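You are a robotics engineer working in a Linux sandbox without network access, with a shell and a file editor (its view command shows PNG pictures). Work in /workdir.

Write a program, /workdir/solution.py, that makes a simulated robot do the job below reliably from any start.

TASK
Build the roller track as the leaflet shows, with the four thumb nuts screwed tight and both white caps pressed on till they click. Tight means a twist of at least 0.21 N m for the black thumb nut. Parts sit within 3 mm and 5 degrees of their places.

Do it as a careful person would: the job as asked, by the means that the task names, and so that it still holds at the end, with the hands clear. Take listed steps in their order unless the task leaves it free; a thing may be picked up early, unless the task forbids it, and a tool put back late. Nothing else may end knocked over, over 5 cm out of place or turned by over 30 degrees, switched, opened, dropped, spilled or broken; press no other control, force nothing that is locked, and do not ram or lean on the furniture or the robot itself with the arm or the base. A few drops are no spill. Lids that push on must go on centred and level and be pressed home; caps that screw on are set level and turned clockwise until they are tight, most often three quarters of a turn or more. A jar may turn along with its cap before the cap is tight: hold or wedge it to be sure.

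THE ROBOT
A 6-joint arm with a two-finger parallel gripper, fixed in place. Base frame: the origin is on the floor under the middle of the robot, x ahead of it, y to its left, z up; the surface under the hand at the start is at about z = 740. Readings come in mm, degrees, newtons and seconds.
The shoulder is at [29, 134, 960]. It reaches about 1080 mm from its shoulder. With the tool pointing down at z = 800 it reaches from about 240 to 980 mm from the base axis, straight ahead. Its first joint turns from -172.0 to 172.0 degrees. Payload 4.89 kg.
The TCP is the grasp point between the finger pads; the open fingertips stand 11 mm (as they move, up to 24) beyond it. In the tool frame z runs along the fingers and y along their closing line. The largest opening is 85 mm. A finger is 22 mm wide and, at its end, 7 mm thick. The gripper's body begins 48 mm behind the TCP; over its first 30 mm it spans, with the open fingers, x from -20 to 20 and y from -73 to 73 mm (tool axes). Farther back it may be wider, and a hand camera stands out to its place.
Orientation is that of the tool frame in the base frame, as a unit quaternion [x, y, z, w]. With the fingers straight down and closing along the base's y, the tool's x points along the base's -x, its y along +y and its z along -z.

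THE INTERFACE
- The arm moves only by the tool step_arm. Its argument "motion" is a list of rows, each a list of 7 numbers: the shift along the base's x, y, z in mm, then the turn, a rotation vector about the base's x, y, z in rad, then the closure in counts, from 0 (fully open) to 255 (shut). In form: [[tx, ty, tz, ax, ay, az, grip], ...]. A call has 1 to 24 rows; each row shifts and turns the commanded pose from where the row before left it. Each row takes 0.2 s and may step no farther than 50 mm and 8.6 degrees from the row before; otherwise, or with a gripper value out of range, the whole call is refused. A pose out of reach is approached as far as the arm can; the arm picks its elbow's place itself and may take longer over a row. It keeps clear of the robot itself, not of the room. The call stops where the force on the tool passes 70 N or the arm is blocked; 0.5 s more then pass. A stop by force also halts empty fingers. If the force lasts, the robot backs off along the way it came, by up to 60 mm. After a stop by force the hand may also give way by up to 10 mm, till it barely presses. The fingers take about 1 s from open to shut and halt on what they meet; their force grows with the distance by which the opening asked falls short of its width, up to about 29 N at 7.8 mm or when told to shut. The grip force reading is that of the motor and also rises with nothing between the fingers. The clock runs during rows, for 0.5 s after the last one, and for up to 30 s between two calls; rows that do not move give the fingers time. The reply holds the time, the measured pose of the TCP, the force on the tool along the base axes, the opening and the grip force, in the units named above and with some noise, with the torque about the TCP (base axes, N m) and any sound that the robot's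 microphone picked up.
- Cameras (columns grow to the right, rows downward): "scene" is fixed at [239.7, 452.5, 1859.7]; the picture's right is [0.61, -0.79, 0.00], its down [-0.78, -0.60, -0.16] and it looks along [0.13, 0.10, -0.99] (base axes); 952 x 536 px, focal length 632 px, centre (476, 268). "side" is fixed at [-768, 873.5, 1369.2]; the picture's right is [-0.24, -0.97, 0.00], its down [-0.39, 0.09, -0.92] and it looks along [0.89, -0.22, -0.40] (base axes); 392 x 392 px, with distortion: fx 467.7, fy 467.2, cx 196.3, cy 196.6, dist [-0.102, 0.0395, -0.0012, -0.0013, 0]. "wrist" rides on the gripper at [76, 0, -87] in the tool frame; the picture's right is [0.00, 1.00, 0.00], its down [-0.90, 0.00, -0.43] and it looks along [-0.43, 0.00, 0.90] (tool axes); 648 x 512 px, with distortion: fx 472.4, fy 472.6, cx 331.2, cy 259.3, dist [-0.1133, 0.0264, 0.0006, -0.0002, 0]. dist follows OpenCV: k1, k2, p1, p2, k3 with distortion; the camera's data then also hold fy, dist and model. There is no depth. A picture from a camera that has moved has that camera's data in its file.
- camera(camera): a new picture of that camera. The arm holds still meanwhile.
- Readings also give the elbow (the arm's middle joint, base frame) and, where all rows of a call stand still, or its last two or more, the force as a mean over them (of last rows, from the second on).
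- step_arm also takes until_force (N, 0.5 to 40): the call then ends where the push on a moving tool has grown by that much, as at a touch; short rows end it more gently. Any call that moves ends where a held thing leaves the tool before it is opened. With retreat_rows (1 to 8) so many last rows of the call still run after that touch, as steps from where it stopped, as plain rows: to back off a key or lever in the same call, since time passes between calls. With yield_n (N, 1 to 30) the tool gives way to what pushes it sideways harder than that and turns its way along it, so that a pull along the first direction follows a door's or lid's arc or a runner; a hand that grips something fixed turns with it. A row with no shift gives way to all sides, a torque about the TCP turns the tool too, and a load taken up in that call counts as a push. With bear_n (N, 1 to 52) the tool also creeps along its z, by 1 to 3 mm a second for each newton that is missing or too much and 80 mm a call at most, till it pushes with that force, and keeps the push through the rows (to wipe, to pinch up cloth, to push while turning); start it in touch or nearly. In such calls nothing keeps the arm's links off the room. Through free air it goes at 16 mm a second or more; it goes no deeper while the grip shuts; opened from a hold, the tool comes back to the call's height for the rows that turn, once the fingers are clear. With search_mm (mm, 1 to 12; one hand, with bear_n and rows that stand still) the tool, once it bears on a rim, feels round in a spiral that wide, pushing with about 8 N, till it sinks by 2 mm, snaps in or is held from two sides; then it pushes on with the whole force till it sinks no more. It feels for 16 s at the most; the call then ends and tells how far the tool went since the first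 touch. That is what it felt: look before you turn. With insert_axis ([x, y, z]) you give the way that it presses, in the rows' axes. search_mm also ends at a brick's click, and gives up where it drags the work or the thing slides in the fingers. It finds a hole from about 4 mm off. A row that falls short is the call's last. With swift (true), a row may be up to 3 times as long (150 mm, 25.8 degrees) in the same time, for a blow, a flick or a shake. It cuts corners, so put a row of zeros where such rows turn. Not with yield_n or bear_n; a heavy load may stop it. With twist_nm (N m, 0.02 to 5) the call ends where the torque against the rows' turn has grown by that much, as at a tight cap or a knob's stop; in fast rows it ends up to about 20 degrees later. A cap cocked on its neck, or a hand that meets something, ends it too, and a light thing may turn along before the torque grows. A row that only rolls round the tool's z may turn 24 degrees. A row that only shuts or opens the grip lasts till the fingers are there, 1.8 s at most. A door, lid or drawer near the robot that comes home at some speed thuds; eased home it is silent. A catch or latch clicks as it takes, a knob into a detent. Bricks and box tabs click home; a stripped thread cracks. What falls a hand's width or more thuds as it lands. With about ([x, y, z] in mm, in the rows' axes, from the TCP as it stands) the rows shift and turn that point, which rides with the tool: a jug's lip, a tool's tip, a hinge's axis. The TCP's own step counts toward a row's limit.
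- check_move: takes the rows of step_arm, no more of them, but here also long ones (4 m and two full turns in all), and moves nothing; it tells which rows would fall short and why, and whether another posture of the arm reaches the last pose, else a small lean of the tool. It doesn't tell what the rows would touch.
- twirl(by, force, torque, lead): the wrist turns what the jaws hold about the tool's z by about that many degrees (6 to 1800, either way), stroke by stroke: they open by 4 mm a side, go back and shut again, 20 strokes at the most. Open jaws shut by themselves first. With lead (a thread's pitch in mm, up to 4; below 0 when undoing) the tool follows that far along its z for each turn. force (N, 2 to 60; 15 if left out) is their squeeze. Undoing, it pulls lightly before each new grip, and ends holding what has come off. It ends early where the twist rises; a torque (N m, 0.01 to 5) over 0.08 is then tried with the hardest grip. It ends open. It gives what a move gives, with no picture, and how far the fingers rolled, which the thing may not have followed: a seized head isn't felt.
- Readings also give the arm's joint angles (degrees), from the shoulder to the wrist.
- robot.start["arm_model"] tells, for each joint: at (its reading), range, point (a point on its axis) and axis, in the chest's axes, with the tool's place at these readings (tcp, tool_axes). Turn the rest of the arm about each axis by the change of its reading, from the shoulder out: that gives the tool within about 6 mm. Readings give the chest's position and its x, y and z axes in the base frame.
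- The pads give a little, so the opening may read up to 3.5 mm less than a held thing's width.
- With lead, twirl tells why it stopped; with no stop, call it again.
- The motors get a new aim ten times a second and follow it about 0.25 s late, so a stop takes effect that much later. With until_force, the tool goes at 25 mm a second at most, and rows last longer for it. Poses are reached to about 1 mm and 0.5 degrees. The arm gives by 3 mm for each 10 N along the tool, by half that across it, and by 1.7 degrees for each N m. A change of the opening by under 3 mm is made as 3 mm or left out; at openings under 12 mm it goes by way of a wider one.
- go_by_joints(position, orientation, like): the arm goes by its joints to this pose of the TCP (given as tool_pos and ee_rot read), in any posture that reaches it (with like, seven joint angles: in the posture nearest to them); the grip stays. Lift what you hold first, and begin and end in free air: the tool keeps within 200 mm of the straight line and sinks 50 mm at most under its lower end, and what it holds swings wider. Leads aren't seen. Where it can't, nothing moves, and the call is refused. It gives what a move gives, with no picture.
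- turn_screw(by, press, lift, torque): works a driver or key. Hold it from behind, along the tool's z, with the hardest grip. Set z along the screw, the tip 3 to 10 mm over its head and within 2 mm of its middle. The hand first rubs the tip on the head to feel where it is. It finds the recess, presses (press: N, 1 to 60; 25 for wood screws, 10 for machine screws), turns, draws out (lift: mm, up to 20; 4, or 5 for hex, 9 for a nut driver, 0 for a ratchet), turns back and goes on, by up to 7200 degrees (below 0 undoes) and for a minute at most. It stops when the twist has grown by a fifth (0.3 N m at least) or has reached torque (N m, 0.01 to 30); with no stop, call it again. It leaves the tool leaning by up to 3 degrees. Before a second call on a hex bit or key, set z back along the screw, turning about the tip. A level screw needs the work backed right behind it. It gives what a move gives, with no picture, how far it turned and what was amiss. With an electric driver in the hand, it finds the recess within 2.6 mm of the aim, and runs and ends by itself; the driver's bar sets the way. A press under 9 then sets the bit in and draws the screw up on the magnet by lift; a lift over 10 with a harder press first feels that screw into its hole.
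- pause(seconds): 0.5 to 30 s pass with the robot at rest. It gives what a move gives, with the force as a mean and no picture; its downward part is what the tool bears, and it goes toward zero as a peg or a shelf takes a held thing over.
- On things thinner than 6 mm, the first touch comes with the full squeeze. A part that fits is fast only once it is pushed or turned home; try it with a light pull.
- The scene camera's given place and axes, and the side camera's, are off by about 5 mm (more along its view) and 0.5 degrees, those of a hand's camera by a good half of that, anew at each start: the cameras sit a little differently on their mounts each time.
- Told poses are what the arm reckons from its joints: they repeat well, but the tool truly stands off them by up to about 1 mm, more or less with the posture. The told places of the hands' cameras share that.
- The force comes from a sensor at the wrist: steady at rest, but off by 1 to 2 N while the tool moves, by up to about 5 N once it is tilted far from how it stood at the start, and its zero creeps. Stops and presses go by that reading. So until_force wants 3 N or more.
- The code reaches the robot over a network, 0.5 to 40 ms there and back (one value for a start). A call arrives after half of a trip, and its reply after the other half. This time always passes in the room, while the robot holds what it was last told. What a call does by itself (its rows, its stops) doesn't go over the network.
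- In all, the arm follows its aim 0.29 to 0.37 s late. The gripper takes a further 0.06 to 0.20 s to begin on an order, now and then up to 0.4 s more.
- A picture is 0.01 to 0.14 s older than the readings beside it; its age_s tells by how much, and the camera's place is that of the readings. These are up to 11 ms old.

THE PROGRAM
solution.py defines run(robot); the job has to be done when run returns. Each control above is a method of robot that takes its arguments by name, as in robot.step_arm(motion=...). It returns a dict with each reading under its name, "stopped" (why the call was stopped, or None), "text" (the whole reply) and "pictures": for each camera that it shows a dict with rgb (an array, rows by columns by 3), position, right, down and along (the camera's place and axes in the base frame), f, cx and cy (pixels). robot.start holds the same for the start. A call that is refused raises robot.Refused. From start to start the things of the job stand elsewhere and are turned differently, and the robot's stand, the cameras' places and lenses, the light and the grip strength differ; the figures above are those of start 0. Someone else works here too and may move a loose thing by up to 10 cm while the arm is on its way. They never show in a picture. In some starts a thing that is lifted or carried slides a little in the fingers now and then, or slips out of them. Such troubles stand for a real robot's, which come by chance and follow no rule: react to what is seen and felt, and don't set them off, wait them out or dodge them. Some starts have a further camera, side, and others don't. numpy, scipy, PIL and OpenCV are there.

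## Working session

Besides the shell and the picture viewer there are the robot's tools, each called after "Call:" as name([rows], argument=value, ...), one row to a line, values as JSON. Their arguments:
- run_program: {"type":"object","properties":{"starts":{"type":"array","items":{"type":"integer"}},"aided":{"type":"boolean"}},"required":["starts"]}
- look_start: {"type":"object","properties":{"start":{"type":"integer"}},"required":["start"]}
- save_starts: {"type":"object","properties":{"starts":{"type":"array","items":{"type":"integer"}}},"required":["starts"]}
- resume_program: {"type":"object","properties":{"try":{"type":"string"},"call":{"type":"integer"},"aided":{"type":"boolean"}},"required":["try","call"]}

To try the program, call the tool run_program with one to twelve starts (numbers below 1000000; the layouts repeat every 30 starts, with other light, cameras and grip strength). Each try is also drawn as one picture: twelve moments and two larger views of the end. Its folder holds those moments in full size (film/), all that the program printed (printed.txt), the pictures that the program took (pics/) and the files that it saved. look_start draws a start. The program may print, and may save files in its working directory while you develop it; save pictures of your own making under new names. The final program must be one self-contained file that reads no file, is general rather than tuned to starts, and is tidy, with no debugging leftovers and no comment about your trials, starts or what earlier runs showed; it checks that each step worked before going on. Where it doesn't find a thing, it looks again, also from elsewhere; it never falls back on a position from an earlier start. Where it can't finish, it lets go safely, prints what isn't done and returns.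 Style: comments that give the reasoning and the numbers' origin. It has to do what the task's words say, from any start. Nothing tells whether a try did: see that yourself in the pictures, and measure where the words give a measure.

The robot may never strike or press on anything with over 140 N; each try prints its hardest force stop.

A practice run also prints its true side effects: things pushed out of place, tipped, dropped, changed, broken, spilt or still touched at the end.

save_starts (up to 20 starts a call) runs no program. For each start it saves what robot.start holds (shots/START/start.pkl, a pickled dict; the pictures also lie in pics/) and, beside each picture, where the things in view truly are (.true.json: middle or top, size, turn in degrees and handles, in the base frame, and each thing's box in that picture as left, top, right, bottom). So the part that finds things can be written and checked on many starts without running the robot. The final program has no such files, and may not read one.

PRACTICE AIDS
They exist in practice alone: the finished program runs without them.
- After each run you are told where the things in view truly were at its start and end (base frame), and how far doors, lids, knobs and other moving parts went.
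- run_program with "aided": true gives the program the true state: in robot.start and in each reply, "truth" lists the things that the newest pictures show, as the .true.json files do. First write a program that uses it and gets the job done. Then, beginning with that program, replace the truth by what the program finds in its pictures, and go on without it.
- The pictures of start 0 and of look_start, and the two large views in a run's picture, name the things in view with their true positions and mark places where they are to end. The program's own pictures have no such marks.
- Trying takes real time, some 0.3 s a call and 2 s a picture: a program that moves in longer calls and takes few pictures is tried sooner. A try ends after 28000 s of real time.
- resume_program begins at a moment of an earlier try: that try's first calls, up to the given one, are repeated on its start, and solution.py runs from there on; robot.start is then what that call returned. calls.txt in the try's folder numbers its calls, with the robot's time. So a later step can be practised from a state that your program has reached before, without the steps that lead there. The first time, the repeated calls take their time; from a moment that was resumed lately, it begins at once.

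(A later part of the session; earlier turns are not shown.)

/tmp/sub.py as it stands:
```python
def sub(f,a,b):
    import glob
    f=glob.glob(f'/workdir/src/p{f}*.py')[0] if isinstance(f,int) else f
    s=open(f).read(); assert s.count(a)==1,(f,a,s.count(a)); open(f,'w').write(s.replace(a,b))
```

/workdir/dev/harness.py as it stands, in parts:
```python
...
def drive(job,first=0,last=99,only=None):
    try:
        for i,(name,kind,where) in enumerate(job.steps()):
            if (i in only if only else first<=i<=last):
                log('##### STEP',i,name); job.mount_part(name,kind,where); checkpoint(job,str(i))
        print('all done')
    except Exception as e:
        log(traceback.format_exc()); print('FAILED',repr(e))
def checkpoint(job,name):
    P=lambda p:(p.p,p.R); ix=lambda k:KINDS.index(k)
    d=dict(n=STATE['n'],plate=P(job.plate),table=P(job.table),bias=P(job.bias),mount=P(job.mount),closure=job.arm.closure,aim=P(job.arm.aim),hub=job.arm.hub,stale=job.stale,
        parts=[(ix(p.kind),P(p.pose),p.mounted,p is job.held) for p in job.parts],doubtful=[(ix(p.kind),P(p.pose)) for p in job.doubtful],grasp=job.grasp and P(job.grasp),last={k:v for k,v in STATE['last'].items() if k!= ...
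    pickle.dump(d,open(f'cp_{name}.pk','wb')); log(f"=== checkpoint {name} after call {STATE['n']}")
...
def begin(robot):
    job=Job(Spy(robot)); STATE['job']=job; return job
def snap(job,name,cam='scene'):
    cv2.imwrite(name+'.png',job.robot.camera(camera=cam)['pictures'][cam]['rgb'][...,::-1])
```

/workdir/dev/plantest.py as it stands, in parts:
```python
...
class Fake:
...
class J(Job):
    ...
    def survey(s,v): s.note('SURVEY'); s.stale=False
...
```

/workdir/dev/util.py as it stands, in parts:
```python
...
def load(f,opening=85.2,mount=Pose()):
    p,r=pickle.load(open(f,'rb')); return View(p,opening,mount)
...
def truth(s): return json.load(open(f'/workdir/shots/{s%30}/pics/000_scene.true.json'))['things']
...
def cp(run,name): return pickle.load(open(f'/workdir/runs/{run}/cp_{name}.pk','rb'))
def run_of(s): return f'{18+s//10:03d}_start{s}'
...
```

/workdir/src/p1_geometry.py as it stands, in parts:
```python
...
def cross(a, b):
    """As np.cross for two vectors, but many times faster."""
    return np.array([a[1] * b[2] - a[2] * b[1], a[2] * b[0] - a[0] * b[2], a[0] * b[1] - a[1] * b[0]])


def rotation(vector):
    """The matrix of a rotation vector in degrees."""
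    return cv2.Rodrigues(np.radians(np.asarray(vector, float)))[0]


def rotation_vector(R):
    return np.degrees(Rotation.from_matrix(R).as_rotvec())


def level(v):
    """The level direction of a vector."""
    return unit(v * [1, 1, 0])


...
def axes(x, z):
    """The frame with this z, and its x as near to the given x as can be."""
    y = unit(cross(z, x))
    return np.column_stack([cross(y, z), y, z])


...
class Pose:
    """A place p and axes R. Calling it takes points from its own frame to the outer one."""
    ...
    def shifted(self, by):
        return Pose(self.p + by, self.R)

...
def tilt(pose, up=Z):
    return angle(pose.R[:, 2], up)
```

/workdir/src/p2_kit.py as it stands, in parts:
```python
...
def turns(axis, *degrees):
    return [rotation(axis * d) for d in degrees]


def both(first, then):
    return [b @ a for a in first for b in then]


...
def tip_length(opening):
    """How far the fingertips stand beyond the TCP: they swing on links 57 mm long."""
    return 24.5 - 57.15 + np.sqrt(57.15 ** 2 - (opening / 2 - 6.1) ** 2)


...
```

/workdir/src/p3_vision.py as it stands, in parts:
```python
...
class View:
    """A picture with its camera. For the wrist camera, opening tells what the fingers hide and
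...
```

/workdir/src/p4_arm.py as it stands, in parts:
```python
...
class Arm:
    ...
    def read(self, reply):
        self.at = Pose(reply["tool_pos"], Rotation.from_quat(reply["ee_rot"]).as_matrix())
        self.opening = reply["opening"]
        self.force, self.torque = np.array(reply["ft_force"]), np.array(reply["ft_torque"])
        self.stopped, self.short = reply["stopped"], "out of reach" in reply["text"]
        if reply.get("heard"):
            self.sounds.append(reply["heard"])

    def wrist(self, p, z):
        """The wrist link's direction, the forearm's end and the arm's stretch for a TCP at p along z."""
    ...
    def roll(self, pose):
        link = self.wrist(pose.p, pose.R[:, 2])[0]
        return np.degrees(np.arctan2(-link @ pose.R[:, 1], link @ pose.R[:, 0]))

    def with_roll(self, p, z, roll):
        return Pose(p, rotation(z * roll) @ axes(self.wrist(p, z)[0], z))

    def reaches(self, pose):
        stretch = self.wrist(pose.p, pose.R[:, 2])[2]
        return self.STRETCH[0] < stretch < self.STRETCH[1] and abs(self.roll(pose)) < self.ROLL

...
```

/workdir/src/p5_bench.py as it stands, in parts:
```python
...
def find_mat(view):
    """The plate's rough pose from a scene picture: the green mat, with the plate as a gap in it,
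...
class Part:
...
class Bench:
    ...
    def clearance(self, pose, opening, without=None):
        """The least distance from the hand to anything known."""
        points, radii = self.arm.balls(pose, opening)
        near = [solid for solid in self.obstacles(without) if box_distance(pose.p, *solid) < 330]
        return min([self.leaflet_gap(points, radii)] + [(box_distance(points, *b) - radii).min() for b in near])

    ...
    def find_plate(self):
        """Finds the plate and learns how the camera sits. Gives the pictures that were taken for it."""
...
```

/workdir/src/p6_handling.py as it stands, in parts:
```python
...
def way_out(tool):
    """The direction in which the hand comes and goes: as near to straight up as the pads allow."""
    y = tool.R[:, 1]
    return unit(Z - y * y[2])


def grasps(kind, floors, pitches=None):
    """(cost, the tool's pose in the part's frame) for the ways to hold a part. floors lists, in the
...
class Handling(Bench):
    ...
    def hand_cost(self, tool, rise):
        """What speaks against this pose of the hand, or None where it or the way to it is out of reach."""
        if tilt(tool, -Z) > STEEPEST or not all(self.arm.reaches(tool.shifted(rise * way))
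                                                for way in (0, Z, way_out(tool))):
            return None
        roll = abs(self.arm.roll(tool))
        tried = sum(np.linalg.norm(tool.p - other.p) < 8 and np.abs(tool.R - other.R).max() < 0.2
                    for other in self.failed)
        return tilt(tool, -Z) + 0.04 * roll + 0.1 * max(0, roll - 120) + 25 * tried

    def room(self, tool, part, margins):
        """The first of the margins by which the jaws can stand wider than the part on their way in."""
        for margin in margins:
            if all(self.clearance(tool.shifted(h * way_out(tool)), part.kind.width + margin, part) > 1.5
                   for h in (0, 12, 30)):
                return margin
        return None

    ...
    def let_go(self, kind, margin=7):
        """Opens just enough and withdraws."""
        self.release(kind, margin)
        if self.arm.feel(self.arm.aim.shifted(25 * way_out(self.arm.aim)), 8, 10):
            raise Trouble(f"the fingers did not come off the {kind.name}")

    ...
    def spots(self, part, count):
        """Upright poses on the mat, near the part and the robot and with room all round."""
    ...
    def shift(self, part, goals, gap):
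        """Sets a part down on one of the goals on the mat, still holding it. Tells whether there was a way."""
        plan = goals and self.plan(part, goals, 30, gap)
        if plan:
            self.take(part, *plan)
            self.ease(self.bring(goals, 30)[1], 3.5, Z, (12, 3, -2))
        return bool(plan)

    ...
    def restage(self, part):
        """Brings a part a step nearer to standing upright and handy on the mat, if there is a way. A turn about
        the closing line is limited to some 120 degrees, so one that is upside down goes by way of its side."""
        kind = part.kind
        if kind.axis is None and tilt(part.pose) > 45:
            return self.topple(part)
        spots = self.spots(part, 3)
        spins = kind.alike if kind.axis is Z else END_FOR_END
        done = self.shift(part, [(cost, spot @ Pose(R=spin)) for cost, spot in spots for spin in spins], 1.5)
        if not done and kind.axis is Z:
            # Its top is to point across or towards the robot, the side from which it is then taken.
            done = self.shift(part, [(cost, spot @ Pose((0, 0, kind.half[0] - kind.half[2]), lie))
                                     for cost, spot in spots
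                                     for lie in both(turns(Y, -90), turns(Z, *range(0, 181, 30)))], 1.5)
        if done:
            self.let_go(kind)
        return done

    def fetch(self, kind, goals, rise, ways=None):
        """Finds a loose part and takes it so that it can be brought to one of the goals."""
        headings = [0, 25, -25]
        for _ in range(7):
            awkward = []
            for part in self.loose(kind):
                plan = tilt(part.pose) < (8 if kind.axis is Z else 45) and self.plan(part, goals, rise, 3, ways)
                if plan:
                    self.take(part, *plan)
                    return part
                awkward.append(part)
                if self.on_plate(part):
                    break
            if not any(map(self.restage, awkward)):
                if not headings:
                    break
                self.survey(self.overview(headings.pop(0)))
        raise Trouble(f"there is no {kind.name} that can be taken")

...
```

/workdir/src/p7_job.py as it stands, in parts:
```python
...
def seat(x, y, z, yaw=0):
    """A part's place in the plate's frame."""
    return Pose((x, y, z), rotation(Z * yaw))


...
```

```bash
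cd /tmp; cat > t.py <<'EOF'
import sys; sys.path.insert(0,'/workdir/dev')
from plantest import *
for lay,kinds in ((6,(BAR,)),(27,(CAP,NUT)),(7,(CAP,BAR)),(8,(STOP,ROLLER)),(16,(CAP,)),(15,(CAP,))):
    d=cp(run_of(lay),'all'); T=Pose(*d['plate'])
    print(lay,'hub',T.inv()(d['hub']))
    for k,p,m,h in d['parts']:
        if KINDS[k] in kinds: q=T.inv()@Pose(*p); print('  ',KINDS[k].name,q.p,tilt(q).round(),q.R[:,0],q.R[:,2])
    for k,p in d['doubtful']:
        if KINDS[k] in kinds: q=T.inv()@Pose(*p); print('  ?',KINDS[k].name,q.p,tilt(q).round())
    for t in truth(lay):
        if any(k.name in t['name'] for k in kinds): print('   T',t['name'],T.inv()(t['centre']),{k:v for k,v in t.items() if k not in('centre','box','name')})
EOF
python t.py
```

```text
6 hub [  92.03 -866.79  194.57]
   guide bar [-323.64  -65.2    -5.11] 0.0 [0.09 1.   0.  ] [ 0. -0.  1.]
   guide bar [-449.24  -17.49  -18.57] 1.0 [0.01 1.   0.01] [-0.   -0.01  1.  ]
   T guide bar [-324.59  -65.39   -5.53] {'size': [304.0, 18.0, 16.0], 'yaw': -140.0, 'tilt': 0, 'foot_top_z': [752.0, 768.0]}
   T guide bar [-449.03  -17.29  -17.53] {'size': [304.0, 18.0, 16.0], 'yaw': 45.0, 'tilt': 0, 'foot_top_z': [740.0, 756.0]}
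27 hub [  92.29 -666.19  193.97]
   thumb nut [ -44.1  -211.25   -5.41] 2.0 [-0.7  -0.71  0.01] [-0.02  0.02  1.  ]
   thumb nut [  23.   -238.65  -14.79] 22.0 [0.08 0.92 0.38] [-0.03 -0.38  0.93]
   thumb nut [  -0.12 -152.22   -5.43] 2.0 [ 1.    0.   -0.01] [0.01 0.03 1.  ]
   thumb nut [-156.16 -203.16   -5.72] 2.0 [1.   0.   0.02] [-0.02  0.02  1.  ]
   cap [ 187.87 -181.26   -4.98] 0.0 [ 0.06 -1.    0.01] [-0.    0.01  1.  ]
   cap [  78.02 -233.66  -17.85] 88.0 [-0.    0.03  1.  ] [ 0.01 -1.    0.03]
  ? thumb nut [247.42 -22.34  -5.75] 1.0
  ? thumb nut [245.58  29.25   1.57] 1.0
  ? cap [370.83 -19.91  -5.35] 0.0
  ? cap [370.94  35.39  -5.03] 0.0
   T black thumb nut [  23.1  -239.02  -15.83] {'size': [30.0, 30.0, 16.0], 'yaw': 53.0, 'tilt': 22, 'foot_top_z': [736.0, 764.0]}
   T black thumb nut [-156.5  -203.65   -5.83] {'size': [30.0, 30.0, 16.0], 'yaw': 92.0, 'tilt': 0, 'foot_top_z': [752.0, 768.0]}
   T black thumb nut [ -44.07 -211.43   -5.83] {'size': [30.0, 30.0, 16.0], 'yaw': -52.0, 'tilt': 0, 'foot_top_z': [752.0, 768.0]}
   T black thumb nut [  -0.23 -152.04   -5.83] {'size': [30.0, 30.0, 16.0], 'yaw': 20.0, 'tilt': 0, 'foot_top_z': [752.0, 768.0]}
   T pin cap [ 187.86 -181.76   -5.83] {'size': [16.0, 16.0, 17.0], 'yaw': 58.0, 'tilt': 0, 'foot_top_z': [752.0, 769.0]}
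7 hub [  92.25 -815.28  194.17]
   guide bar [-330.35  -48.91   -6.09] 2.0 [-0.  1. -0.] [0.03 0.   1.  ]
   guide bar [-364.15    0.7    -5.88] 2.0 [-0.01  1.   -0.  ] [0.03 0.   1.  ]
   cap [  -3.19 -189.04   -5.1 ] 1.0 [ 1.    0.   -0.01] [0.01 0.01 1.  ]
   cap [367.37  26.71   8.93] 53.0 [ 0.1  -0.59  0.8 ] [-0.14  0.79  0.6 ]
  ? cap [370.02 -28.22  -5.89] 0.0
  ? cap [373.81 -80.01  -3.35] 0.0
   T guide bar [-330.1   -49.46   -5.73] {'size': [304.0, 18.0, 16.0], 'yaw': 45.0, 'tilt': 0, 'foot_top_z': [752.0, 768.0]}
   T guide bar [-364.05    1.44   -5.73] {'size': [304.0, 18.0, 16.0], 'yaw': 46.0, 'tilt': 0, 'foot_top_z': [752.0, 768.0]}
   T pin cap [  -3.38 -187.96   -5.73] {'size': [16.0, 16.0, 17.0], 'yaw': -38.0, 'tilt': 0, 'foot_top_z': [752.0, 769.0]}
8 hub [  92.32 -666.52  194.07]
   end stop [ 133.9  -128.31    9.16] 1.0 [-0.98  0.19 -0.  ] [-0.01 -0.01  1.  ]
   roller [ 305.91 -192.51    0.85] 0.0 [ 1. -0.  0.] [-0.  0.  1.]
   roller [305.8   82.92  -0.22] 1.0 [ 1.    0.01 -0.02] [0.02 0.   1.  ]
   roller [ 305.45 -136.93   -1.06] 1.0 [ 1.    0.   -0.01] [ 0.01 -0.    1.  ]
   roller [305.37  28.78  -0.78] 1.0 [ 1.    0.01 -0.01] [0.01 0.   1.  ]
   roller [305.35 -26.36  -1.09] 1.0 [ 1.    0.01 -0.02] [0.02 0.   1.  ]
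   roller [305.37 -81.83  -0.73] 1.0 [ 1.    0.   -0.01] [0.01 0.   1.  ]
   T track roller [ 304.46 -192.76   -0.13] {'size': [25.0, 172.0, 25.0], 'yaw': 45.0, 'tilt': 9, 'foot_top_z': [752.0, 780.0]}
   T track roller [ 305.17 -138.31   -0.13] {'size': [25.0, 172.0, 25.0], 'yaw': 45.0, 'tilt': 9, 'foot_top_z': [752.0, 780.0]}
   T track roller [305.17 -83.16  -0.13] {'size': [25.0, 172.0, 25.0], 'yaw': 45.0, 'tilt': 9, 'foot_top_z': [752.0, 780.0]}
   T track roller [305.17 -28.01  -0.13] {'size': [25.0, 172.0, 25.0], 'yaw': 45.0, 'tilt': 9, 'foot_top_z': [752.0, 780.0]}
   T track roller [305.17  27.15  -0.13] {'size': [25.0, 172.0, 25.0], 'yaw': 45.0, 'tilt': 9, 'foot_top_z': [752.0, 780.0]}
   T track roller [305.17  82.3   -0.13] {'size': [25.0, 172.0, 25.0], 'yaw': 45.0, 'tilt': 9, 'foot_top_z': [752.0, 780.0]}
   T end stop [ 134.05 -128.41    8.87] {'size': [16.0, 90.0, 46.0], 'yaw': -146.0, 'tilt': 0, 'foot_top_z': [752.0, 798.0]}
16 hub [ 142.82 -715.37  194.47]
   cap [  19.9  -217.56   -4.8 ] 1.0 [-0.75  0.66 -0.  ] [0.01 0.02 1.  ]
   cap [ 182.6  -106.15   -4.95] 25.0 [0.58 0.7  0.43] [-0.27 -0.33  0.9 ]
  ? cap [373.82 -79.79  -4.5 ] 0.0
  ? cap [ 372.36 -138.06   -4.03] 0.0
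   T pin cap [ 182.37 -107.26   -5.73] {'size': [16.0, 16.0, 17.0], 'yaw': -126.0, 'tilt': 0, 'foot_top_z': [752.0, 769.0]}
15 hub [  92.36 -765.99  194.17]
   cap [ -87.34 -191.55   -4.65] 0.0 [0.08 1.   0.  ] [ 0. -0.  1.]
   cap [ 181.69 -154.1    -3.62] 17.0 [-0.08 -0.95  0.3 ] [0.02 0.3  0.95]
  ? cap [ 374.03 -137.18   -4.85] 0.0
  ? cap [371.71 -20.65  -5.25] 1.0
   T pin cap [ -87.45 -191.93   -5.73] {'size': [16.0, 16.0, 17.0], 'yaw': 155.0, 'tilt': 0, 'foot_top_z': [752.0, 769.0]}
```

```bash
cd /tmp; python - <<'EOF'
from sub import sub
sub(6,'''    for pitch, side, along in itertools.product(pitches, (1, -1), kind.holds):''','''    for pitch, side, along, depth in itertools.product(pitches, (1, -1), kind.holds, (1, -2)):''')
sub(6,"((high - low) / 2 + 1) * z","((high - low) / 2 + depth) * z")
sub(6,"cost = 30 * (1 - covered) + 20 * bool(along)","cost = 30 * (1 - covered) + 20 * bool(along) + 15 * (depth < 0)")
sub(7,'''            for _, grasp in grasps(NUT, [(Z, 3)], [pitch]):
''','''            for _, grasp in sorted(grasps(NUT, [(Z, 3)], [pitch]), key=lambda way: way[0])[:2]:
''')
EOF
cat > t.py <<'EOF'
import sys; sys.path.insert(0,'/workdir/dev')
from plantest import *
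for lay in (6,):
    d=cp(run_of(lay),'all'); rb=Fake(d); job=J(rb); rb.job=job; job.table=job.plate=Pose(*d['plate'])
    print(lay,'hub',job.table.inv()(job.arm.hub))
    part=Part(BAR,job.table@seat(-449,-17,-18,90)); job.parts=[part]
    BAR.holds=(0,45,-45,90,-90,120,-120)
    res=[]
    for spin in BAR.alike:
        pose=part.pose@Pose(R=spin)
        for cost,g in grasps(BAR,[(pose.R[2],2.2),(Z,3)]):
            t=pose@g
            res.append((round(job.table.inv()(t.p)[1]),round(tilt(t,-Z)),round(job.arm.wrist(t.p+45*Z,t.R[:,2])[2]),round(job.arm.roll(t)),job.room(t,part,(16,11,7,4)),float(round(job.clearance(t,22,part),1))))
    for r in sorted(set(res),key=lambda r:r[:2]):
        if r[2]<825: print(r)
EOF
python t.py; python /workdir/dev/plantest.py -c 27
```

```text
6 hub [  92.03 -866.79  194.57]
(-151, 40, 685, 27, None, -2.7)
(-151, 40, 685, -153, None, -2.7)
(-149, 40, 686, 27, None, -3.1)
(-149, 40, 686, -153, None, -3.1)
(-148, 30, 705, 29, None, -1.3)
(-148, 30, 705, -151, None, -1.3)
(-147, 30, 706, -151, None, -3.1)
(-147, 30, 706, 29, None, -3.1)
(-145, 20, 733, -151, None, 0.2)
(-145, 20, 733, 29, None, 0.2)
(-144, 20, 734, 29, None, -2.6)
(-144, 20, 734, -151, None, -2.6)
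(-141, 10, 767, 29, None, 1.0)
(-141, 10, 767, -151, None, 1.0)
(-140, 10, 767, -151, None, -1.3)
(-140, 10, 767, 29, None, -1.3)
(-137, 0, 805, 28, None, 0.1)
(-137, 0, 805, -152, None, 1.0)
(-137, 0, 805, 28, None, 1.0)
(-137, 0, 805, -152, None, 0.1)
(-121, 40, 708, 26, None, -2.7)
(-121, 40, 708, -154, None, -2.7)
(-119, 40, 709, 26, None, -3.1)
(-119, 40, 709, -154, None, -3.1)
(-118, 30, 728, -152, None, -1.3)
(-118, 30, 728, 28, None, -1.3)
(-117, 30, 729, -152, None, -3.1)
(-117, 30, 729, 28, None, -3.1)
(-115, 20, 757, 28, None, 0.2)
(-115, 20, 757, -152, None, 0.2)
(-114, 20, 757, 28, None, -2.6)
(-114, 20, 757, -152, None, -2.6)
(-111, 10, 791, 28, None, 1.0)
(-111, 10, 791, -152, None, 1.0)
(-110, 10, 791, -152, None, -1.3)
(-110, 10, 791, 28, None, -1.3)
(-76, 40, 742, -155, None, -2.7)
(-76, 40, 742, 25, None, -2.7)
(-74, 40, 744, -155, None, -3.1)
(-74, 40, 744, 25, None, -3.1)
(-73, 30, 764, 26, None, -1.3)
(-73, 30, 764, -154, None, -1.3)
(-72, 30, 765, 26, None, -3.1)
(-72, 30, 765, -154, None, -3.1)
(-70, 20, 793, 27, None, 0.2)
(-70, 20, 793, -153, None, 0.2)
(-69, 20, 793, 27, None, -2.6)
(-69, 20, 793, -153, None, -2.6)
(-31, 40, 778, -156, None, -2.7)
(-31, 40, 778, 24, None, -2.7)
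(-29, 40, 779, 23, None, -3.1)
(-29, 40, 779, -157, None, -3.1)
(-28, 30, 800, -155, None, -1.3)
(-28, 30, 800, 25, None, -1.3)
(-27, 30, 801, 25, None, -3.1)
(-27, 30, 801, -155, None, -3.1)
(14, 40, 814, 22, None, -2.7)
(14, 40, 814, -158, None, -2.7)
(16, 40, 816, -158, None, -3.1)
(16, 40, 816, 22, None, -3.1)
27 thumb nut 4 [3.5s] take@[  23. -239.  -15.] t12 p15 m16 a-5 ->[ -20. -175.   -6.] t15 lean0 take@[ -20. -175.   -8.] t0 p0 m16 a0 ->[-140.   85.   48.] t0 lean0 worst(np.float64(4.0), array([-140.,   85.,   68.])) far691
27 near cap [9.7s] SURVEY SURVEY SURVEY FAIL there is no cap that can be taken worst(99, None) far0
```

```bash
cd /tmp; python - <<'EOF'
from sub import sub
sub(6,"kind.holds, (1, -2)):","kind.holds, (1, -2, -4.5)):")
sub(6,"+ 15 * (depth < 0)","+ 5 * (1 - depth)")
EOF
cat > t.py <<'EOF'
import sys; sys.path.insert(0,'/workdir/dev')
from plantest import *
for lay in (27,):
    d=cp(run_of(lay),'all'); rb=Fake(d); job=J(rb); rb.job=job; job.table=job.plate=Pose(*d['plate'])
    k,p,m,h=d['parts'][-1]; part=Part(CAP,Pose(*p)); job.parts=[part]; print(job.table.inv()(part.pose.p))
    res=[]
    for spin in CAP.alike:
        pose=part.pose@Pose(R=spin)
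        for cost,g in grasps(CAP,[(pose.R[2],2.2),(Z,1.5)]):
            t=pose@g
            if job.hand_cost(t,45) is not None:
                res.append((float(round(job.clearance(t,20,part),1)),round(cost),round(tilt(t,-Z)),round(tilt(g,-Z)),job.table.inv()(t([0,0,tip_length(16)])).round(1).tolist(),job.room(t,part,(16,11,7,4))))
    for r in sorted(res,key=lambda r:-r[0])[:20]: print(r)
EOF
python t.py; python /workdir/dev/plantest.py -c 27 6
```

```text
[  78.02 -233.66  -17.85]
27 thumb nut 4 [3.0s] take@[  23. -239.  -15.] t12 p15 m16 a-5 ->[ -20. -175.   -6.] t15 lean0 take@[ -20. -175.   -8.] t0 p0 m16 a0 ->[-140.   85.   48.] t0 lean0 worst(np.float64(4.0), array([-140.,   85.,   68.])) far691
27 near cap [13.5s] SURVEY SURVEY SURVEY FAIL there is no cap that can be taken worst(99, None) far0
6 roller 6 [0.6s] take@[305. 117.  -1.] t22 p0 m4 a0 ->[113.   0.  16.] t0 lean0 worst(np.float64(4.0), array([113.,   0.,  36.])) far809
6 near guide bar [0.4s] take@[-449.  -17.  -19.] t21 p20 m4 a-54 ->[ -0. -85.  57.] t20 lean0 worst(np.float64(29.2), array([-54., -85.,  84.])) far807
```

```bash
cd /tmp; python - <<'EOF'
from sub import sub
s=open('/workdir/src/p6_handling.py').read()
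a=s.index('        spots = self.spots(part, 3)\n'); b=s.index('    def fetch(')
s=s[:a]+'''        spots = self.spots(part, 3)
        upright = [Pose(R=spin) for spin in (kind.alike if kind.axis is Z else END_FOR_END)]
        # On its side, its top is to point across or towards the robot, from where it is then taken.
        on_side = [Pose(Z * (kind.half[0] - kind.half[2]), R) for R in both(turns(Y, -90), turns(Z, *range(0, 181, 30)))]
        # Where the leaning pads' corners would meet the mat first, the part is let go just above it.
        for lies, fall in itertools.product([upright, on_side] if kind.axis is Z else [upright], (0, 6)):
            goals = [(cost, (spot @ lie).shifted(fall * Z)) for cost, spot in spots for lie in lies]
            if self.shift(part, goals, 1.5 - fall):
                self.let_go(kind)
                return True
        return False

'''+s[b:]
open('/workdir/src/p6_handling.py','w').write(s)
sub(6,"return tilt(tool, -Z) + 0.04 * roll","return lean + lean ** 2 / 100 + 0.04 * roll")
sub(6,'''        if tilt(tool, -Z) > STEEPEST or not all(self.arm.reaches(tool.shifted(rise * way))
                                                for way in (0, Z, way_out(tool))):
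''','''        lean = tilt(tool, -Z)
        if lean > STEEPEST or not all(self.arm.reaches(tool.shifted(rise * way)) for way in (0, Z, way_out(tool))):
''')
EOF
python /workdir/dev/plantest.py -c 27 0 9 3
cat > /workdir/solution.py <<'EOF'
import sys; sys.path.insert(0,'/workdir/dev')
from harness import *
def run(robot):
    job=begin(robot)
    job.survey(job.find_plate()); checkpoint(job,'survey')
    drive(job)
    snap(job,'end')
EOF
```

```text
27 thumb nut 4 [4.0s] take@[  23. -239.  -15.] t14 p10 m16 a3 ->[ -20. -175.   -6.] t10 lean0 take@[ -20. -175.   -8.] t0 p0 m16 a0 ->[-140.   85.   48.] t0 lean0 worst(np.float64(4.0), array([-140.,   85.,   68.])) far691
27 near cap [35.2s] SURVEY SURVEY SURVEY FAIL there is no cap that can be taken worst(99, None) far0
0 thumb nut 4 [11.8s] take@[ -58. -248.    0.] t35 p45 m16 a12 ->[ -80. -175.   -6.] t45 lean0 take@[ -80. -175.   -8.] t0 p0 m16 a0 ->[-140.   85.   48.] t0 lean0 worst(np.float64(4.0), array([-140.,   85.,   68.])) far737
9 thumb nut 3 [10.8s] take@[ -17. -235.    0.] t35 p45 m16 a12 ->[ -80. -175.   -6.] t45 lean0 take@[ -80. -175.   -8.] t25 p25 m16 a7 ->[140.  85.  48.] t25 lean0 worst(np.float64(4.4), array([146.,  80.,  69.])) far809
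9 thumb nut 4 [7.8s] take@[   9. -235.  -12.] t24 p25 m16 a7 ->[ -35. -175.   -6.] t25 lean0 take@[ -35. -175.   -8.] t25 p25 m16 a7 ->[-140.   85.   48.] t25 lean0 worst(np.float64(3.5), array([-133.,   82.,   69.])) far809
3 near guide bar [1.2s] TOPPLE take@[-467.   -9.  -18.] t1 p0 m16 a0 ->[-350.  -55.   -2.] t45 lean45 take@[-350.  -55.   -6.] t0 p0 m16 a0 ->[  0. -85.  57.] t0 lean0 worst(np.float64(23.2), array([-143.,   56.,   96.])) far810
3 thumb nut 4 [11.3s] take@[ 136. -245.    0.] t28 p55 m11 a16 ->[ 100. -175.   -6.] t55 lean0 take@[ 100. -175.   -8.] t0 p0 m16 a0 ->[-140.   85.   48.] t0 lean0 worst(np.float64(4.0), array([-140.,   85.,   68.])) far773
```

```bash
cd /tmp; cat > t.py <<'EOF'
import sys; sys.path.insert(0,'/workdir/dev')
from plantest import *
for lay in (27,):
    d=cp(run_of(lay),'all'); rb=Fake(d); job=J(rb); rb.job=job; job.table=job.plate=Pose(*d['plate'])
    k,p,m,h=d['parts'][-1]; part=Part(CAP,Pose(*p)); job.parts=[part]; print(job.table.inv()(part.pose.p))
    res=[]
    for spin in CAP.alike:
        pose=part.pose@Pose(R=spin)
        for cost,g in grasps(CAP,[(pose.R[2],2.2),(Z,-4.5)]):
            t=pose@g
            if job.hand_cost(t,45) is not None:
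                res.append((float(round(job.clearance(t,20,part),1)),round(cost),round(tilt(t,-Z)),round(tilt(g,-Z)),job.table.inv()(t([0,0,tip_length(16)])).round(1).tolist(),g([0,0,tip_length(16)]).round(1).tolist(),job.room(t,part,(16,11,7,4))))
    for r in sorted(res,key=lambda r:-r[0])[:20]: print(r)
    print(len(res))
EOF
python t.py
```

```text
[  78.02 -233.66  -17.85]
0
```

```bash
cd /workdir; python - <<'EOF'
import pickle
d=pickle.load(open('shots/27/start.pkl','rb'))
print(d['arm_model']); print(d['text'][:1500])
EOF
cat /tmp/reach.py | head -40
```

```text
{'at': [57.89, -4.91, 0.0, 112.73, 107.85, 89.99, 57.89], 'range': [[-170.0, 170.0], [-95.0, 112.0], [0.0, 0.0], [2.0, 164.0], [-66.0, 273.0], [-170.0, 170.0], [-175.0, 175.0]], 'point': [[60.0, 0.0, 0.0], [-56.9, 73.4, 0.0], [-56.9, 73.4, 0.0], [34.7, -27.1, 423.4], [233.1, 289.0, 303.5], [125.5, 356.5, 303.5], [178.7, 441.3, 203.6]], 'axis': [[0.0, 0.0, 1.0], [-0.847, 0.5315, 0.0], [0.0, 0.0, 0.0], [-0.847, 0.5315, 0.0], [0.847, -0.5315, 0.0], [-0.5315, -0.847, -0.0005], [0.0002, 0.0005, -1.0]], 'slides': [False, False, False, False, False, False, False], 'tcp': [178.7, 441.4, 61.5], 'tool_axes': [[-1.0, 0.0, -0.0002], [0.0, 1.0, 0.0005], [0.0002, 0.0005, -1.0]]}
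clock: 0.0
tool_pos: [178.6, 441.4, 1021.5]
ee_rot: [0.0, 1.0, 0.0, 0.0]
ft_force: [0.0, 0.0, 0.0]
ft_torque: [0.0, 0.0, 0.0]
opening: 85.3
grip_force: 0.1
joint angles: [57.9, -4.9, 0.0, 112.7, 107.8, 90.0, 57.9]
elbow: [35.0, -26.8, 1382.9]
chest position: [-0.1, 0.0, 959.8]
chest axes: [[1.0, 0.0, 0.0], [0.0, 1.0, 0.0], [0.0, 0.0, 1.0]]
import sys; sys.path.insert(0,'/workdir/dev')
from util import *
class R: pass
out={}
for s in range(30):
    r=R(); r.start=pickle.load(open(f'shots/{s}/start.pkl','rb')); r.start.setdefault('stopped',None); r.start.setdefault('text','')
    arm=Arm(r); plate,sc=find_mat(View(r.start['pictures']['scene'])); out[s]=(plate.p,plate.R,arm.hub)
    row=[]
    for x,y,z in ((-140,85,66),(140,85,66),(140,28,70),(0,85,30),(-140,-85,66),(305,83,18)):
        p=plate([x,y,z]); o=level(p-arm.hub)
        for t in range(0,40):
            zz=rotation(np.cross(o,Z)*t)@-Z
            if arm.wrist(p,zz)[2]<812: break
        row.append(f'{arm.wrist(p,-Z)[2]:.0f}/{t}')
    print(s,arm.hub,plate.p@rotation(-45*Z),round(rotation_vector(plate.R)[2]),*row)
pickle.dump(out,open('dev/plates.pk','wb'))
```

```bash
cd /workdir; cp solution.py /tmp/full_driver.py; cat > solution.py <<'EOF'
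import sys; sys.path.insert(0,'/workdir/dev')
from harness import *
def run(robot):
    job=begin(robot); arm=job.arm
    job.table=job.plate=find_mat(View(robot.start['pictures']['scene']))
    for x,y,az in ((78,-234,0),(78,-234,35),(-100,-245,0),(78,-175,0)):
      for t in (0,15,25,35,45,55,65):
        p=job.table([x,y,0]); out=rotation(Z*az)@level(p-arm.hub)
        R=rotation(cross(out,Z)*t)@axes(-out,-Z); pose=Pose(p,R)
        mid=arm.with_roll(arm.at.p,-Z,0)
        rows=[[*(b.p-a.p),*np.radians(rotation_vector(b.R@a.R.T)),0] for a,b in ((arm.at,mid),(mid,pose))]
        r=robot.check_move(motion=[[float(v) for v in q] for q in rows])
        print(x,y,az,t,round(arm.wrist(pose.p,pose.R[:,2])[2]),r['text'][:160].replace('\n',' '))
EOF
```

```text
(no output)
```

Call:
run_program(starts=[27])

```text
start 27: the program ran to its end; ended at 2 s after 28 calls; force stops 0; side effects: none; picture: runs/021_start27/film.png
truly, at the start (base frame, mm): notched rail middle [252.0, 631.0, 764.0], turned 45.0 degrees; guide bar middle [197.0, 734.0, 760.0], turned 45.0 degrees; notched rail middle [232.0, 692.0, 764.0], turned 45.0 degrees; guide bar middle [158.0, 773.0, 760.0], turned 45.0 degrees; track roller middle [545.0, 185.0, 766.0], turned 45.0 degrees; track roller middle [584.0, 223.0, 766.0], turned 45.0 degrees; track roller middle [623.0, 262.0, 766.0], turned 45.0 degrees; track roller middle [662.0, 301.0, 766.0], turned 45.0 degrees; track roller middle [701.0, 340.0, 766.0], turned 45.0 degrees; track roller middle [740.0, 379.0, 766.0], turned 45.0 degrees; end stop middle [436.0, 363.0, 775.0], turned 42.0 degrees; black thumb nut middle [313.0, 351.0, 750.0], turned 53.0 degrees; black thumb nut middle [211.0, 503.0, 760.0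], turned 92.0 degrees; black thumb nut middle [285.0, 418.0, 760.0], turned -52.0 degrees; black thumb nut middle [358.0, 429.0, 760.0], turned 20.0 degrees; pin cap middle [470.0, 275.0, 760.0], turned 58.0 degrees
truly, at the end (base frame, mm): notched rail middle [252.0, 631.0, 764.0], turned 45.0 degrees; guide bar middle [197.0, 734.0, 760.0], turned 45.0 degrees; notched rail middle [232.0, 692.0, 764.0], turned 45.0 degrees; guide bar middle [158.0, 773.0, 760.0], turned 45.0 degrees; track roller middle [545.0, 185.0, 766.0], turned 45.0 degrees; track roller middle [584.0, 223.0, 766.0], turned 45.0 degrees; track roller middle [623.0, 262.0, 766.0], turned 45.0 degrees; track roller middle [662.0, 301.0, 766.0], turned 45.0 degrees; track roller middle [701.0, 340.0, 766.0], turned 45.0 degrees; track roller middle [740.0, 379.0, 766.0], turned 45.0 degrees; end stop middle [436.0, 363.0, 775.0], turned 42.0 degrees; black thumb nut middle [313.0, 351.0, 750.0], turned 53.0 degrees; black thumb nut middle [211.0, 503.0, 760.0], turned 92.0 degrees; black thumb nut middle [285.0, 418.0, 760.0], turned -52.0 degrees; black thumb nut middle [358.0, 429.0, 760.0], turned 20.0 degrees; pin cap middle [470.0, 275.0, 760.0], turned 58.0 degrees
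78 -234 0 0 321 every row is in reach
78 -234 0 15 254 every row is in reach
78 -234 0 25 216 every row is in reach
78 -234 0 35 189 every row is in reach
78 -234 0 45 178 every row is in reach
78 -234 0 55 188 would fall short: row 2 (row 2: the arm would meet the robot's body; short by 45.0 mm and 8.0 degrees; no clear posture reaches the last pose from here; it does
78 -234 0 65 216 would fall short: row 2 (row 2: the arm would meet the robot's body; short by 75.0 mm and 14.0 degrees; another posture of the arm reaches the last pose)
78 -234 35 0 321 every row is in reach
78 -234 35 15 267 every row is in reach
78 -234 35 25 235 every row is in reach
78 -234 35 35 209 every row is in reach
78 -234 35 45 190 every row is in reach
78 -234 35 55 181 every row is in reach
78 -234 35 65 182 would fall short: row 2 (row 2: the arm would meet the robot's body; short by 90.0 mm and 18.0 degrees; another posture of the arm reaches the last pose)
-100 -245 0 0 352 every row is in reach
-100 -245 0 15 286 every row is in reach
-100 -245 0 25 249 every row is in reach
-100 -245 0 35 222 every row is in reach
-100 -245 0 45 210 every row is in reach
-100 -245 0 55 217 would fall short: row 2 (row 2: the arm would meet the robot's body; short by 20.0 mm and 4.0 degrees; another posture of the arm reaches the last pose)
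-100 -245 0 65 241 would fall short: row 2 (row 2: the arm would meet the robot's body; short by 41.0 mm and 10.0 degrees; another posture of the arm reaches the last pose)
78 -175 0 0 382 every row is in reach
78 -175 0 15 317 every row is in reach
78 -175 0 25 280 every row is in reach
78 -175 0 35 253 every row is in reach
78 -175 0 45 241 every row is in reach
78 -175 0 55 245 every row is in reach
78 -175 0 65 266 every row is in reach
```

```bash
cd /tmp; python - <<'EOF'
from sub import sub
sub(4,'''        stretch = self.wrist(pose.p, pose.R[:, 2])[2]
        return self.STRETCH[0] < stretch < self.STRETCH[1] and abs(self.roll(pose)) < self.ROLL
''','''        _, end, stretch = self.wrist(pose.p, pose.R[:, 2])
        on_stand = end[2] < self.hub[2] - 95 and np.linalg.norm((end - self.hub)[:2]) < 195     # by check_move
        return self.STRETCH[0] < stretch < self.STRETCH[1] and abs(self.roll(pose)) < self.ROLL and not on_stand
''')
sub(4,"STRETCH = (260, 810)","STRETCH = (185, 810)")
EOF
export OMP_NUM_THREADS=1; python /workdir/dev/plantest.py -c 27; cp /tmp/full_driver.py /workdir/solution.py
```

```text
27 thumb nut 4 [7.2s] take@[  23. -239.  -15.] t18 p5 m16 a-2 ->[ -20. -175.   -6.] t5 lean0 take@[ -20. -175.   -8.] t0 p0 m16 a0 ->[-140.   85.   48.] t0 lean0 worst(np.float64(4.0), array([-140.,   85.,   68.])) far691
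27 near cap [5.5s] take@[  78. -234.  -18.] t23 p65 m16 a21 ->[ 130. -175.   -6.] t65 lean0 take@[ 130. -175.   -8.] t0 p0 m16 a-0 ->[140. -28.  54.] t0 lean0 worst(np.float64(3.0), array([140., -28.,  73.])) far606
```

Call:
run_program(starts=[3,6,9,27], aided=true)

```text
start 3: the program ran to its end; ended at 1934 s after 854 calls; force stops 0; side effects: none; picture: runs/022_start3/film.png
truly, at the start (base frame, mm): notched rail middle [377.0, 688.0, 764.0], turned -135.0 degrees; guide bar middle [235.0, 895.0, 749.0], turned -143.0 degrees; notched rail middle [338.0, 727.0, 764.0], turned 45.0 degrees; guide bar middle [244.0, 774.0, 760.0], turned 41.0 degrees; track roller middle [651.0, 220.0, 766.0], turned 45.0 degrees; track roller middle [690.0, 259.0, 766.0], turned 45.0 degrees; track roller middle [729.0, 298.0, 766.0], turned 45.0 degrees; track roller middle [768.0, 337.0, 766.0], turned 45.0 degrees; track roller middle [807.0, 375.0, 766.0], turned 45.0 degrees; track roller middle [846.0, 414.0, 766.0], turned 45.0 degrees; end stop middle [585.0, 325.0, 775.0], turned 119.0 degrees; black thumb nut middle [361.0, 467.0, 760.0], turned -169.0 degrees; black thumb nut middle [326.0, 549.0, 760.0], turned -24.0 degrees; black thumb nut middle [499.0, 307.0, 755.0], turned 135.0 degrees; black thumb nut middle [426.0, 452.0, 760.0], turned 32.0 degrees; pin cap middle [435.0, 397.0, 760.0], turned 93.0 degrees
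truly, at the end (base frame, mm): notched rail middle [632.0, 631.0, 778.0], turned -45.0 degrees; guide bar middle [511.0, 510.0, 798.0], turned 135.0 degrees; notched rail middle [511.0, 511.0, 778.0], turned 135.0 degrees; guide bar middle [631.0, 631.0, 798.0], turned -45.0 degrees; track roller middle [491.0, 650.0, 782.0], turned 135.0 degrees; track roller middle [525.0, 619.0, 782.0], turned 135.0 degrees; track roller middle [555.0, 586.0, 782.0], turned 135.0 degrees; track roller middle [587.0, 555.0, 782.0], turned 135.0 degrees; track roller middle [619.0, 523.0, 782.0], turned 135.0 degrees; track roller middle [650.0, 491.0, 782.0], turned 135.0 degrees; end stop middle [669.0, 472.0, 789.0], turned 135.0 degrees; black thumb nut middle [412.0, 611.0, 814.0], turned -36.0 degrees; black thumb nut middle [730.0, 531.0, 814.0], turned 84.0 degrees; black thumb nut middle [533.0, 730.0, 814.0], turned -109.0 degrees; black thumb nut middle [609.0, 412.0, 814.0], turned 137.0 degrees; pin cap middle [690.0, 491.0, 821.0], turned 82.0 degrees
roller 2: the roller is not down in its place
roller 4: the roller is not down in its place
thumb nut 4: the thumb nut can't be brought to its place as it is held
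far cap: the arm fell short: out of reach
far cap: the arm fell short: out of reach
far cap: the arm fell short: out of reach
far cap: the arm fell short: out of reach
far cap: the arm fell short: out of reach
far cap: the arm fell short: out of reach
far cap: the arm fell short: out of reach
far cap: the arm fell short: out of reach
FAILED Trouble('the far cap could not be fitted')

start 6: the program ran to its end; ended at 1252 s after 534 calls; force stops 0; side effects: none; picture: runs/022_start6/film.png
truly, at the start (base frame, mm): notched rail middle [412.0, 794.0, 764.0], turned -135.0 degrees; guide bar middle [332.0, 861.0, 760.0], turned -140.0 degrees; notched rail middle [373.0, 833.0, 764.0], turned 45.0 degrees; guide bar middle [278.0, 983.0, 748.0], turned 45.0 degrees; track roller middle [687.0, 326.0, 766.0], turned 45.0 degrees; track roller middle [726.0, 365.0, 766.0], turned 45.0 degrees; track roller middle [764.0, 404.0, 766.0], turned 45.0 degrees; track roller middle [803.0, 443.0, 766.0], turned 45.0 degrees; track roller middle [842.0, 482.0, 766.0], turned 45.0 degrees; track roller middle [881.0, 520.0, 766.0], turned 45.0 degrees; end stop middle [582.0, 497.0, 775.0], turned 45.0 degrees; black thumb nut middle [433.0, 585.0, 760.0], turned -114.0 degrees; black thumb nut middle [487.0, 483.0, 760.0], turned -151.0 degrees; black thumb nut middle [556.0, 451.0, 760.0], turned -37.0 degrees; black thumb nut middle [349.0, 653.0, 760.0], turned 166.0 degrees; pin cap middle [433.0, 663.0, 760.0], turned 158.0 degrees
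truly, at the end (base frame, mm): notched rail middle [666.0, 738.0, 778.0], turned -45.0 degrees; guide bar middle [332.0, 861.0, 760.0], turned -140.0 degrees; notched rail middle [550.0, 620.0, 814.0], turned 133.0 degrees; guide bar middle [278.0, 983.0, 748.0], turned 45.0 degrees; track roller middle [687.0, 326.0, 766.0], turned 45.0 degrees; track roller middle [726.0, 365.0, 766.0], turned 45.0 degrees; track roller middle [764.0, 404.0, 766.0], turned 45.0 degrees; track roller middle [803.0, 443.0, 766.0], turned 45.0 degrees; track roller middle [842.0, 482.0, 766.0], turned 45.0 degrees; track roller middle [881.0, 520.0, 766.0], turned 45.0 degrees; end stop middle [582.0, 497.0, 775.0], turned 45.0 degrees; black thumb nut middle [434.0, 585.0, 760.0], turned -114.0 degrees; black thumb nut middle [487.0, 483.0, 760.0], turned -151.0 degrees; black thumb nut middle [556.0, 451.0, 760.0], turned -37.0 degrees; black thumb nut middle [349.0, 653.0, 760.0], turned 167.0 degrees; pin cap middle [434.0, 663.0, 760.0], turned 158.0 degrees
near rail: the rail is not down in its place
near rail: the rail is not down in its place
near rail: the rail is not down in its place
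near rail: the rail is not down in its place
near rail: the rail is not down in its place
near rail: the rail is not down in its place
near rail: the rail is not down in its place
near rail: there is no rail that can be taken
FAILED Trouble('the near rail could not be fitted')

start 9: the program ran to its end; ended at 1582 s after 619 calls; force stops 0; side effects: none; picture: runs/022_start9/film.png
truly, at the start (base frame, mm): notched rail middle [483.0, 723.0, 764.0], turned -135.0 degrees; guide bar middle [342.0, 874.0, 760.0], turned -135.0 degrees; notched rail middle [444.0, 762.0, 764.0], turned 45.0 degrees; guide bar middle [442.0, 852.0, 760.0], turned 39.0 degrees; track roller middle [757.0, 255.0, 766.0], turned 45.0 degrees; track roller middle [796.0, 294.0, 766.0], turned 45.0 degrees; track roller middle [835.0, 333.0, 766.0], turned 45.0 degrees; track roller middle [874.0, 372.0, 766.0], turned 45.0 degrees; track roller middle [913.0, 411.0, 766.0], turned 45.0 degrees; track roller middle [952.0, 450.0, 766.0], turned 45.0 degrees; end stop middle [653.0, 426.0, 775.0], turned 45.0 degrees; black thumb nut middle [482.0, 587.0, 760.0], turned 87.0 degrees; black thumb nut middle [494.0, 453.0, 755.0], turned 137.0 degrees; black thumb nut middle [518.0, 434.0, 753.0], turned 138.0 degrees; black thumb nut middle [565.0, 513.0, 760.0], turned -1.0 degrees; pin cap middle [586.0, 436.0, 760.0], turned 50.0 degrees
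truly, at the end (base frame, mm): notched rail middle [751.0, 679.0, 778.0], turned -52.0 degrees; guide bar middle [342.0, 874.0, 760.0], turned -135.0 degrees; notched rail middle [738.0, 666.0, 802.0], turned -45.0 degrees; guide bar middle [442.0, 852.0, 760.0], turned 39.0 degrees; track roller middle [757.0, 255.0, 766.0], turned 45.0 degrees; track roller middle [796.0, 294.0, 766.0], turned 45.0 degrees; track roller middle [835.0, 333.0, 766.0], turned 45.0 degrees; track roller middle [874.0, 372.0, 766.0], turned 45.0 degrees; track roller middle [913.0, 411.0, 766.0], turned 45.0 degrees; track roller middle [952.0, 450.0, 766.0], turned 45.0 degrees; end stop middle [653.0, 426.0, 775.0], turned 45.0 degrees; black thumb nut middle [482.0, 587.0, 760.0], turned 87.0 degrees; black thumb nut middle [494.0, 453.0, 755.0], turned 137.0 degrees; black thumb nut middle [518.0, 434.0, 753.0], turned 138.0 degrees; black thumb nut middle [565.0, 513.0, 760.0], turned -1.0 degrees; pin cap middle [586.0, 436.0, 760.0], turned 50.0 degrees
far rail: the part has slipped out of the fingers
far rail: the part has slipped out of the fingers
far rail: the fingers did not get round the rail
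far rail: the rail is not down in its place
far rail: there is no rail that can be taken
far rail: there is no rail that can be taken
far rail: there is no rail that can be taken
far rail: there is no rail that can be taken
FAILED Trouble('the far rail could not be fitted')

start 27: the program ran to its end; ended at 1742 s after 754 calls; force stops 0; side effects: none; picture: runs/022_start27/film.png
truly, at the start (base frame, mm): notched rail middle [252.0, 631.0, 764.0], turned 45.0 degrees; guide bar middle [197.0, 734.0, 760.0], turned 45.0 degrees; notched rail middle [232.0, 692.0, 764.0], turned 45.0 degrees; guide bar middle [158.0, 773.0, 760.0], turned 45.0 degrees; track roller middle [545.0, 185.0, 766.0], turned 45.0 degrees; track roller middle [584.0, 223.0, 766.0], turned 45.0 degrees; track roller middle [623.0, 262.0, 766.0], turned 45.0 degrees; track roller middle [662.0, 301.0, 766.0], turned 45.0 degrees; track roller middle [701.0, 340.0, 766.0], turned 45.0 degrees; track roller middle [740.0, 379.0, 766.0], turned 45.0 degrees; end stop middle [436.0, 363.0, 775.0], turned 42.0 degrees; black thumb nut middle [313.0, 351.0, 750.0], turned 53.0 degrees; black thumb nut middle [211.0, 503.0, 760.0], turned 92.0 degrees; black thumb nut middle [285.0, 418.0, 760.0], turned -52.0 degrees; black thumb nut middle [358.0, 429.0, 760.0], turned 20.0 degrees; pin cap middle [470.0, 275.0, 760.0], turned 58.0 degrees
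truly, at the end (base frame, mm): notched rail middle [526.0, 597.0, 778.0], turned -45.0 degrees; guide bar middle [526.0, 597.0, 798.0], turned -45.0 degrees; notched rail middle [405.0, 476.0, 778.0], turned 135.0 degrees; guide bar middle [405.0, 475.0, 798.0], turned -45.0 degrees; track roller middle [387.0, 617.0, 782.0], turned 135.0 degrees; track roller middle [419.0, 585.0, 782.0], turned 135.0 degrees; track roller middle [450.0, 553.0, 782.0], turned 135.0 degrees; track roller middle [482.0, 521.0, 782.0], turned 135.0 degrees; track roller middle [514.0, 489.0, 782.0], turned 135.0 degrees; track roller middle [546.0, 457.0, 782.0], turned 135.0 degrees; end stop middle [564.0, 437.0, 789.0], turned 135.0 degrees; black thumb nut middle [427.0, 695.0, 814.0], turned -159.0 degrees; black thumb nut middle [625.0, 497.0, 814.0], turned -164.0 degrees; black thumb nut middle [307.0, 575.0, 814.0], turned 91.0 degrees; black thumb nut middle [504.0, 377.0, 814.0], turned 135.0 degrees; pin cap middle [584.0, 457.0, 821.0], turned 67.0 degrees
far cap: the arm fell short: out of reach
far cap: the arm fell short: out of reach
far cap: the arm fell short: out of reach
far cap: the arm fell short: out of reach
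far cap: the arm fell short: out of reach
far cap: the arm fell short: out of reach
far cap: the arm fell short: out of reach
far cap: the arm fell short: out of reach
FAILED Trouble('the far cap could not be fitted')
```

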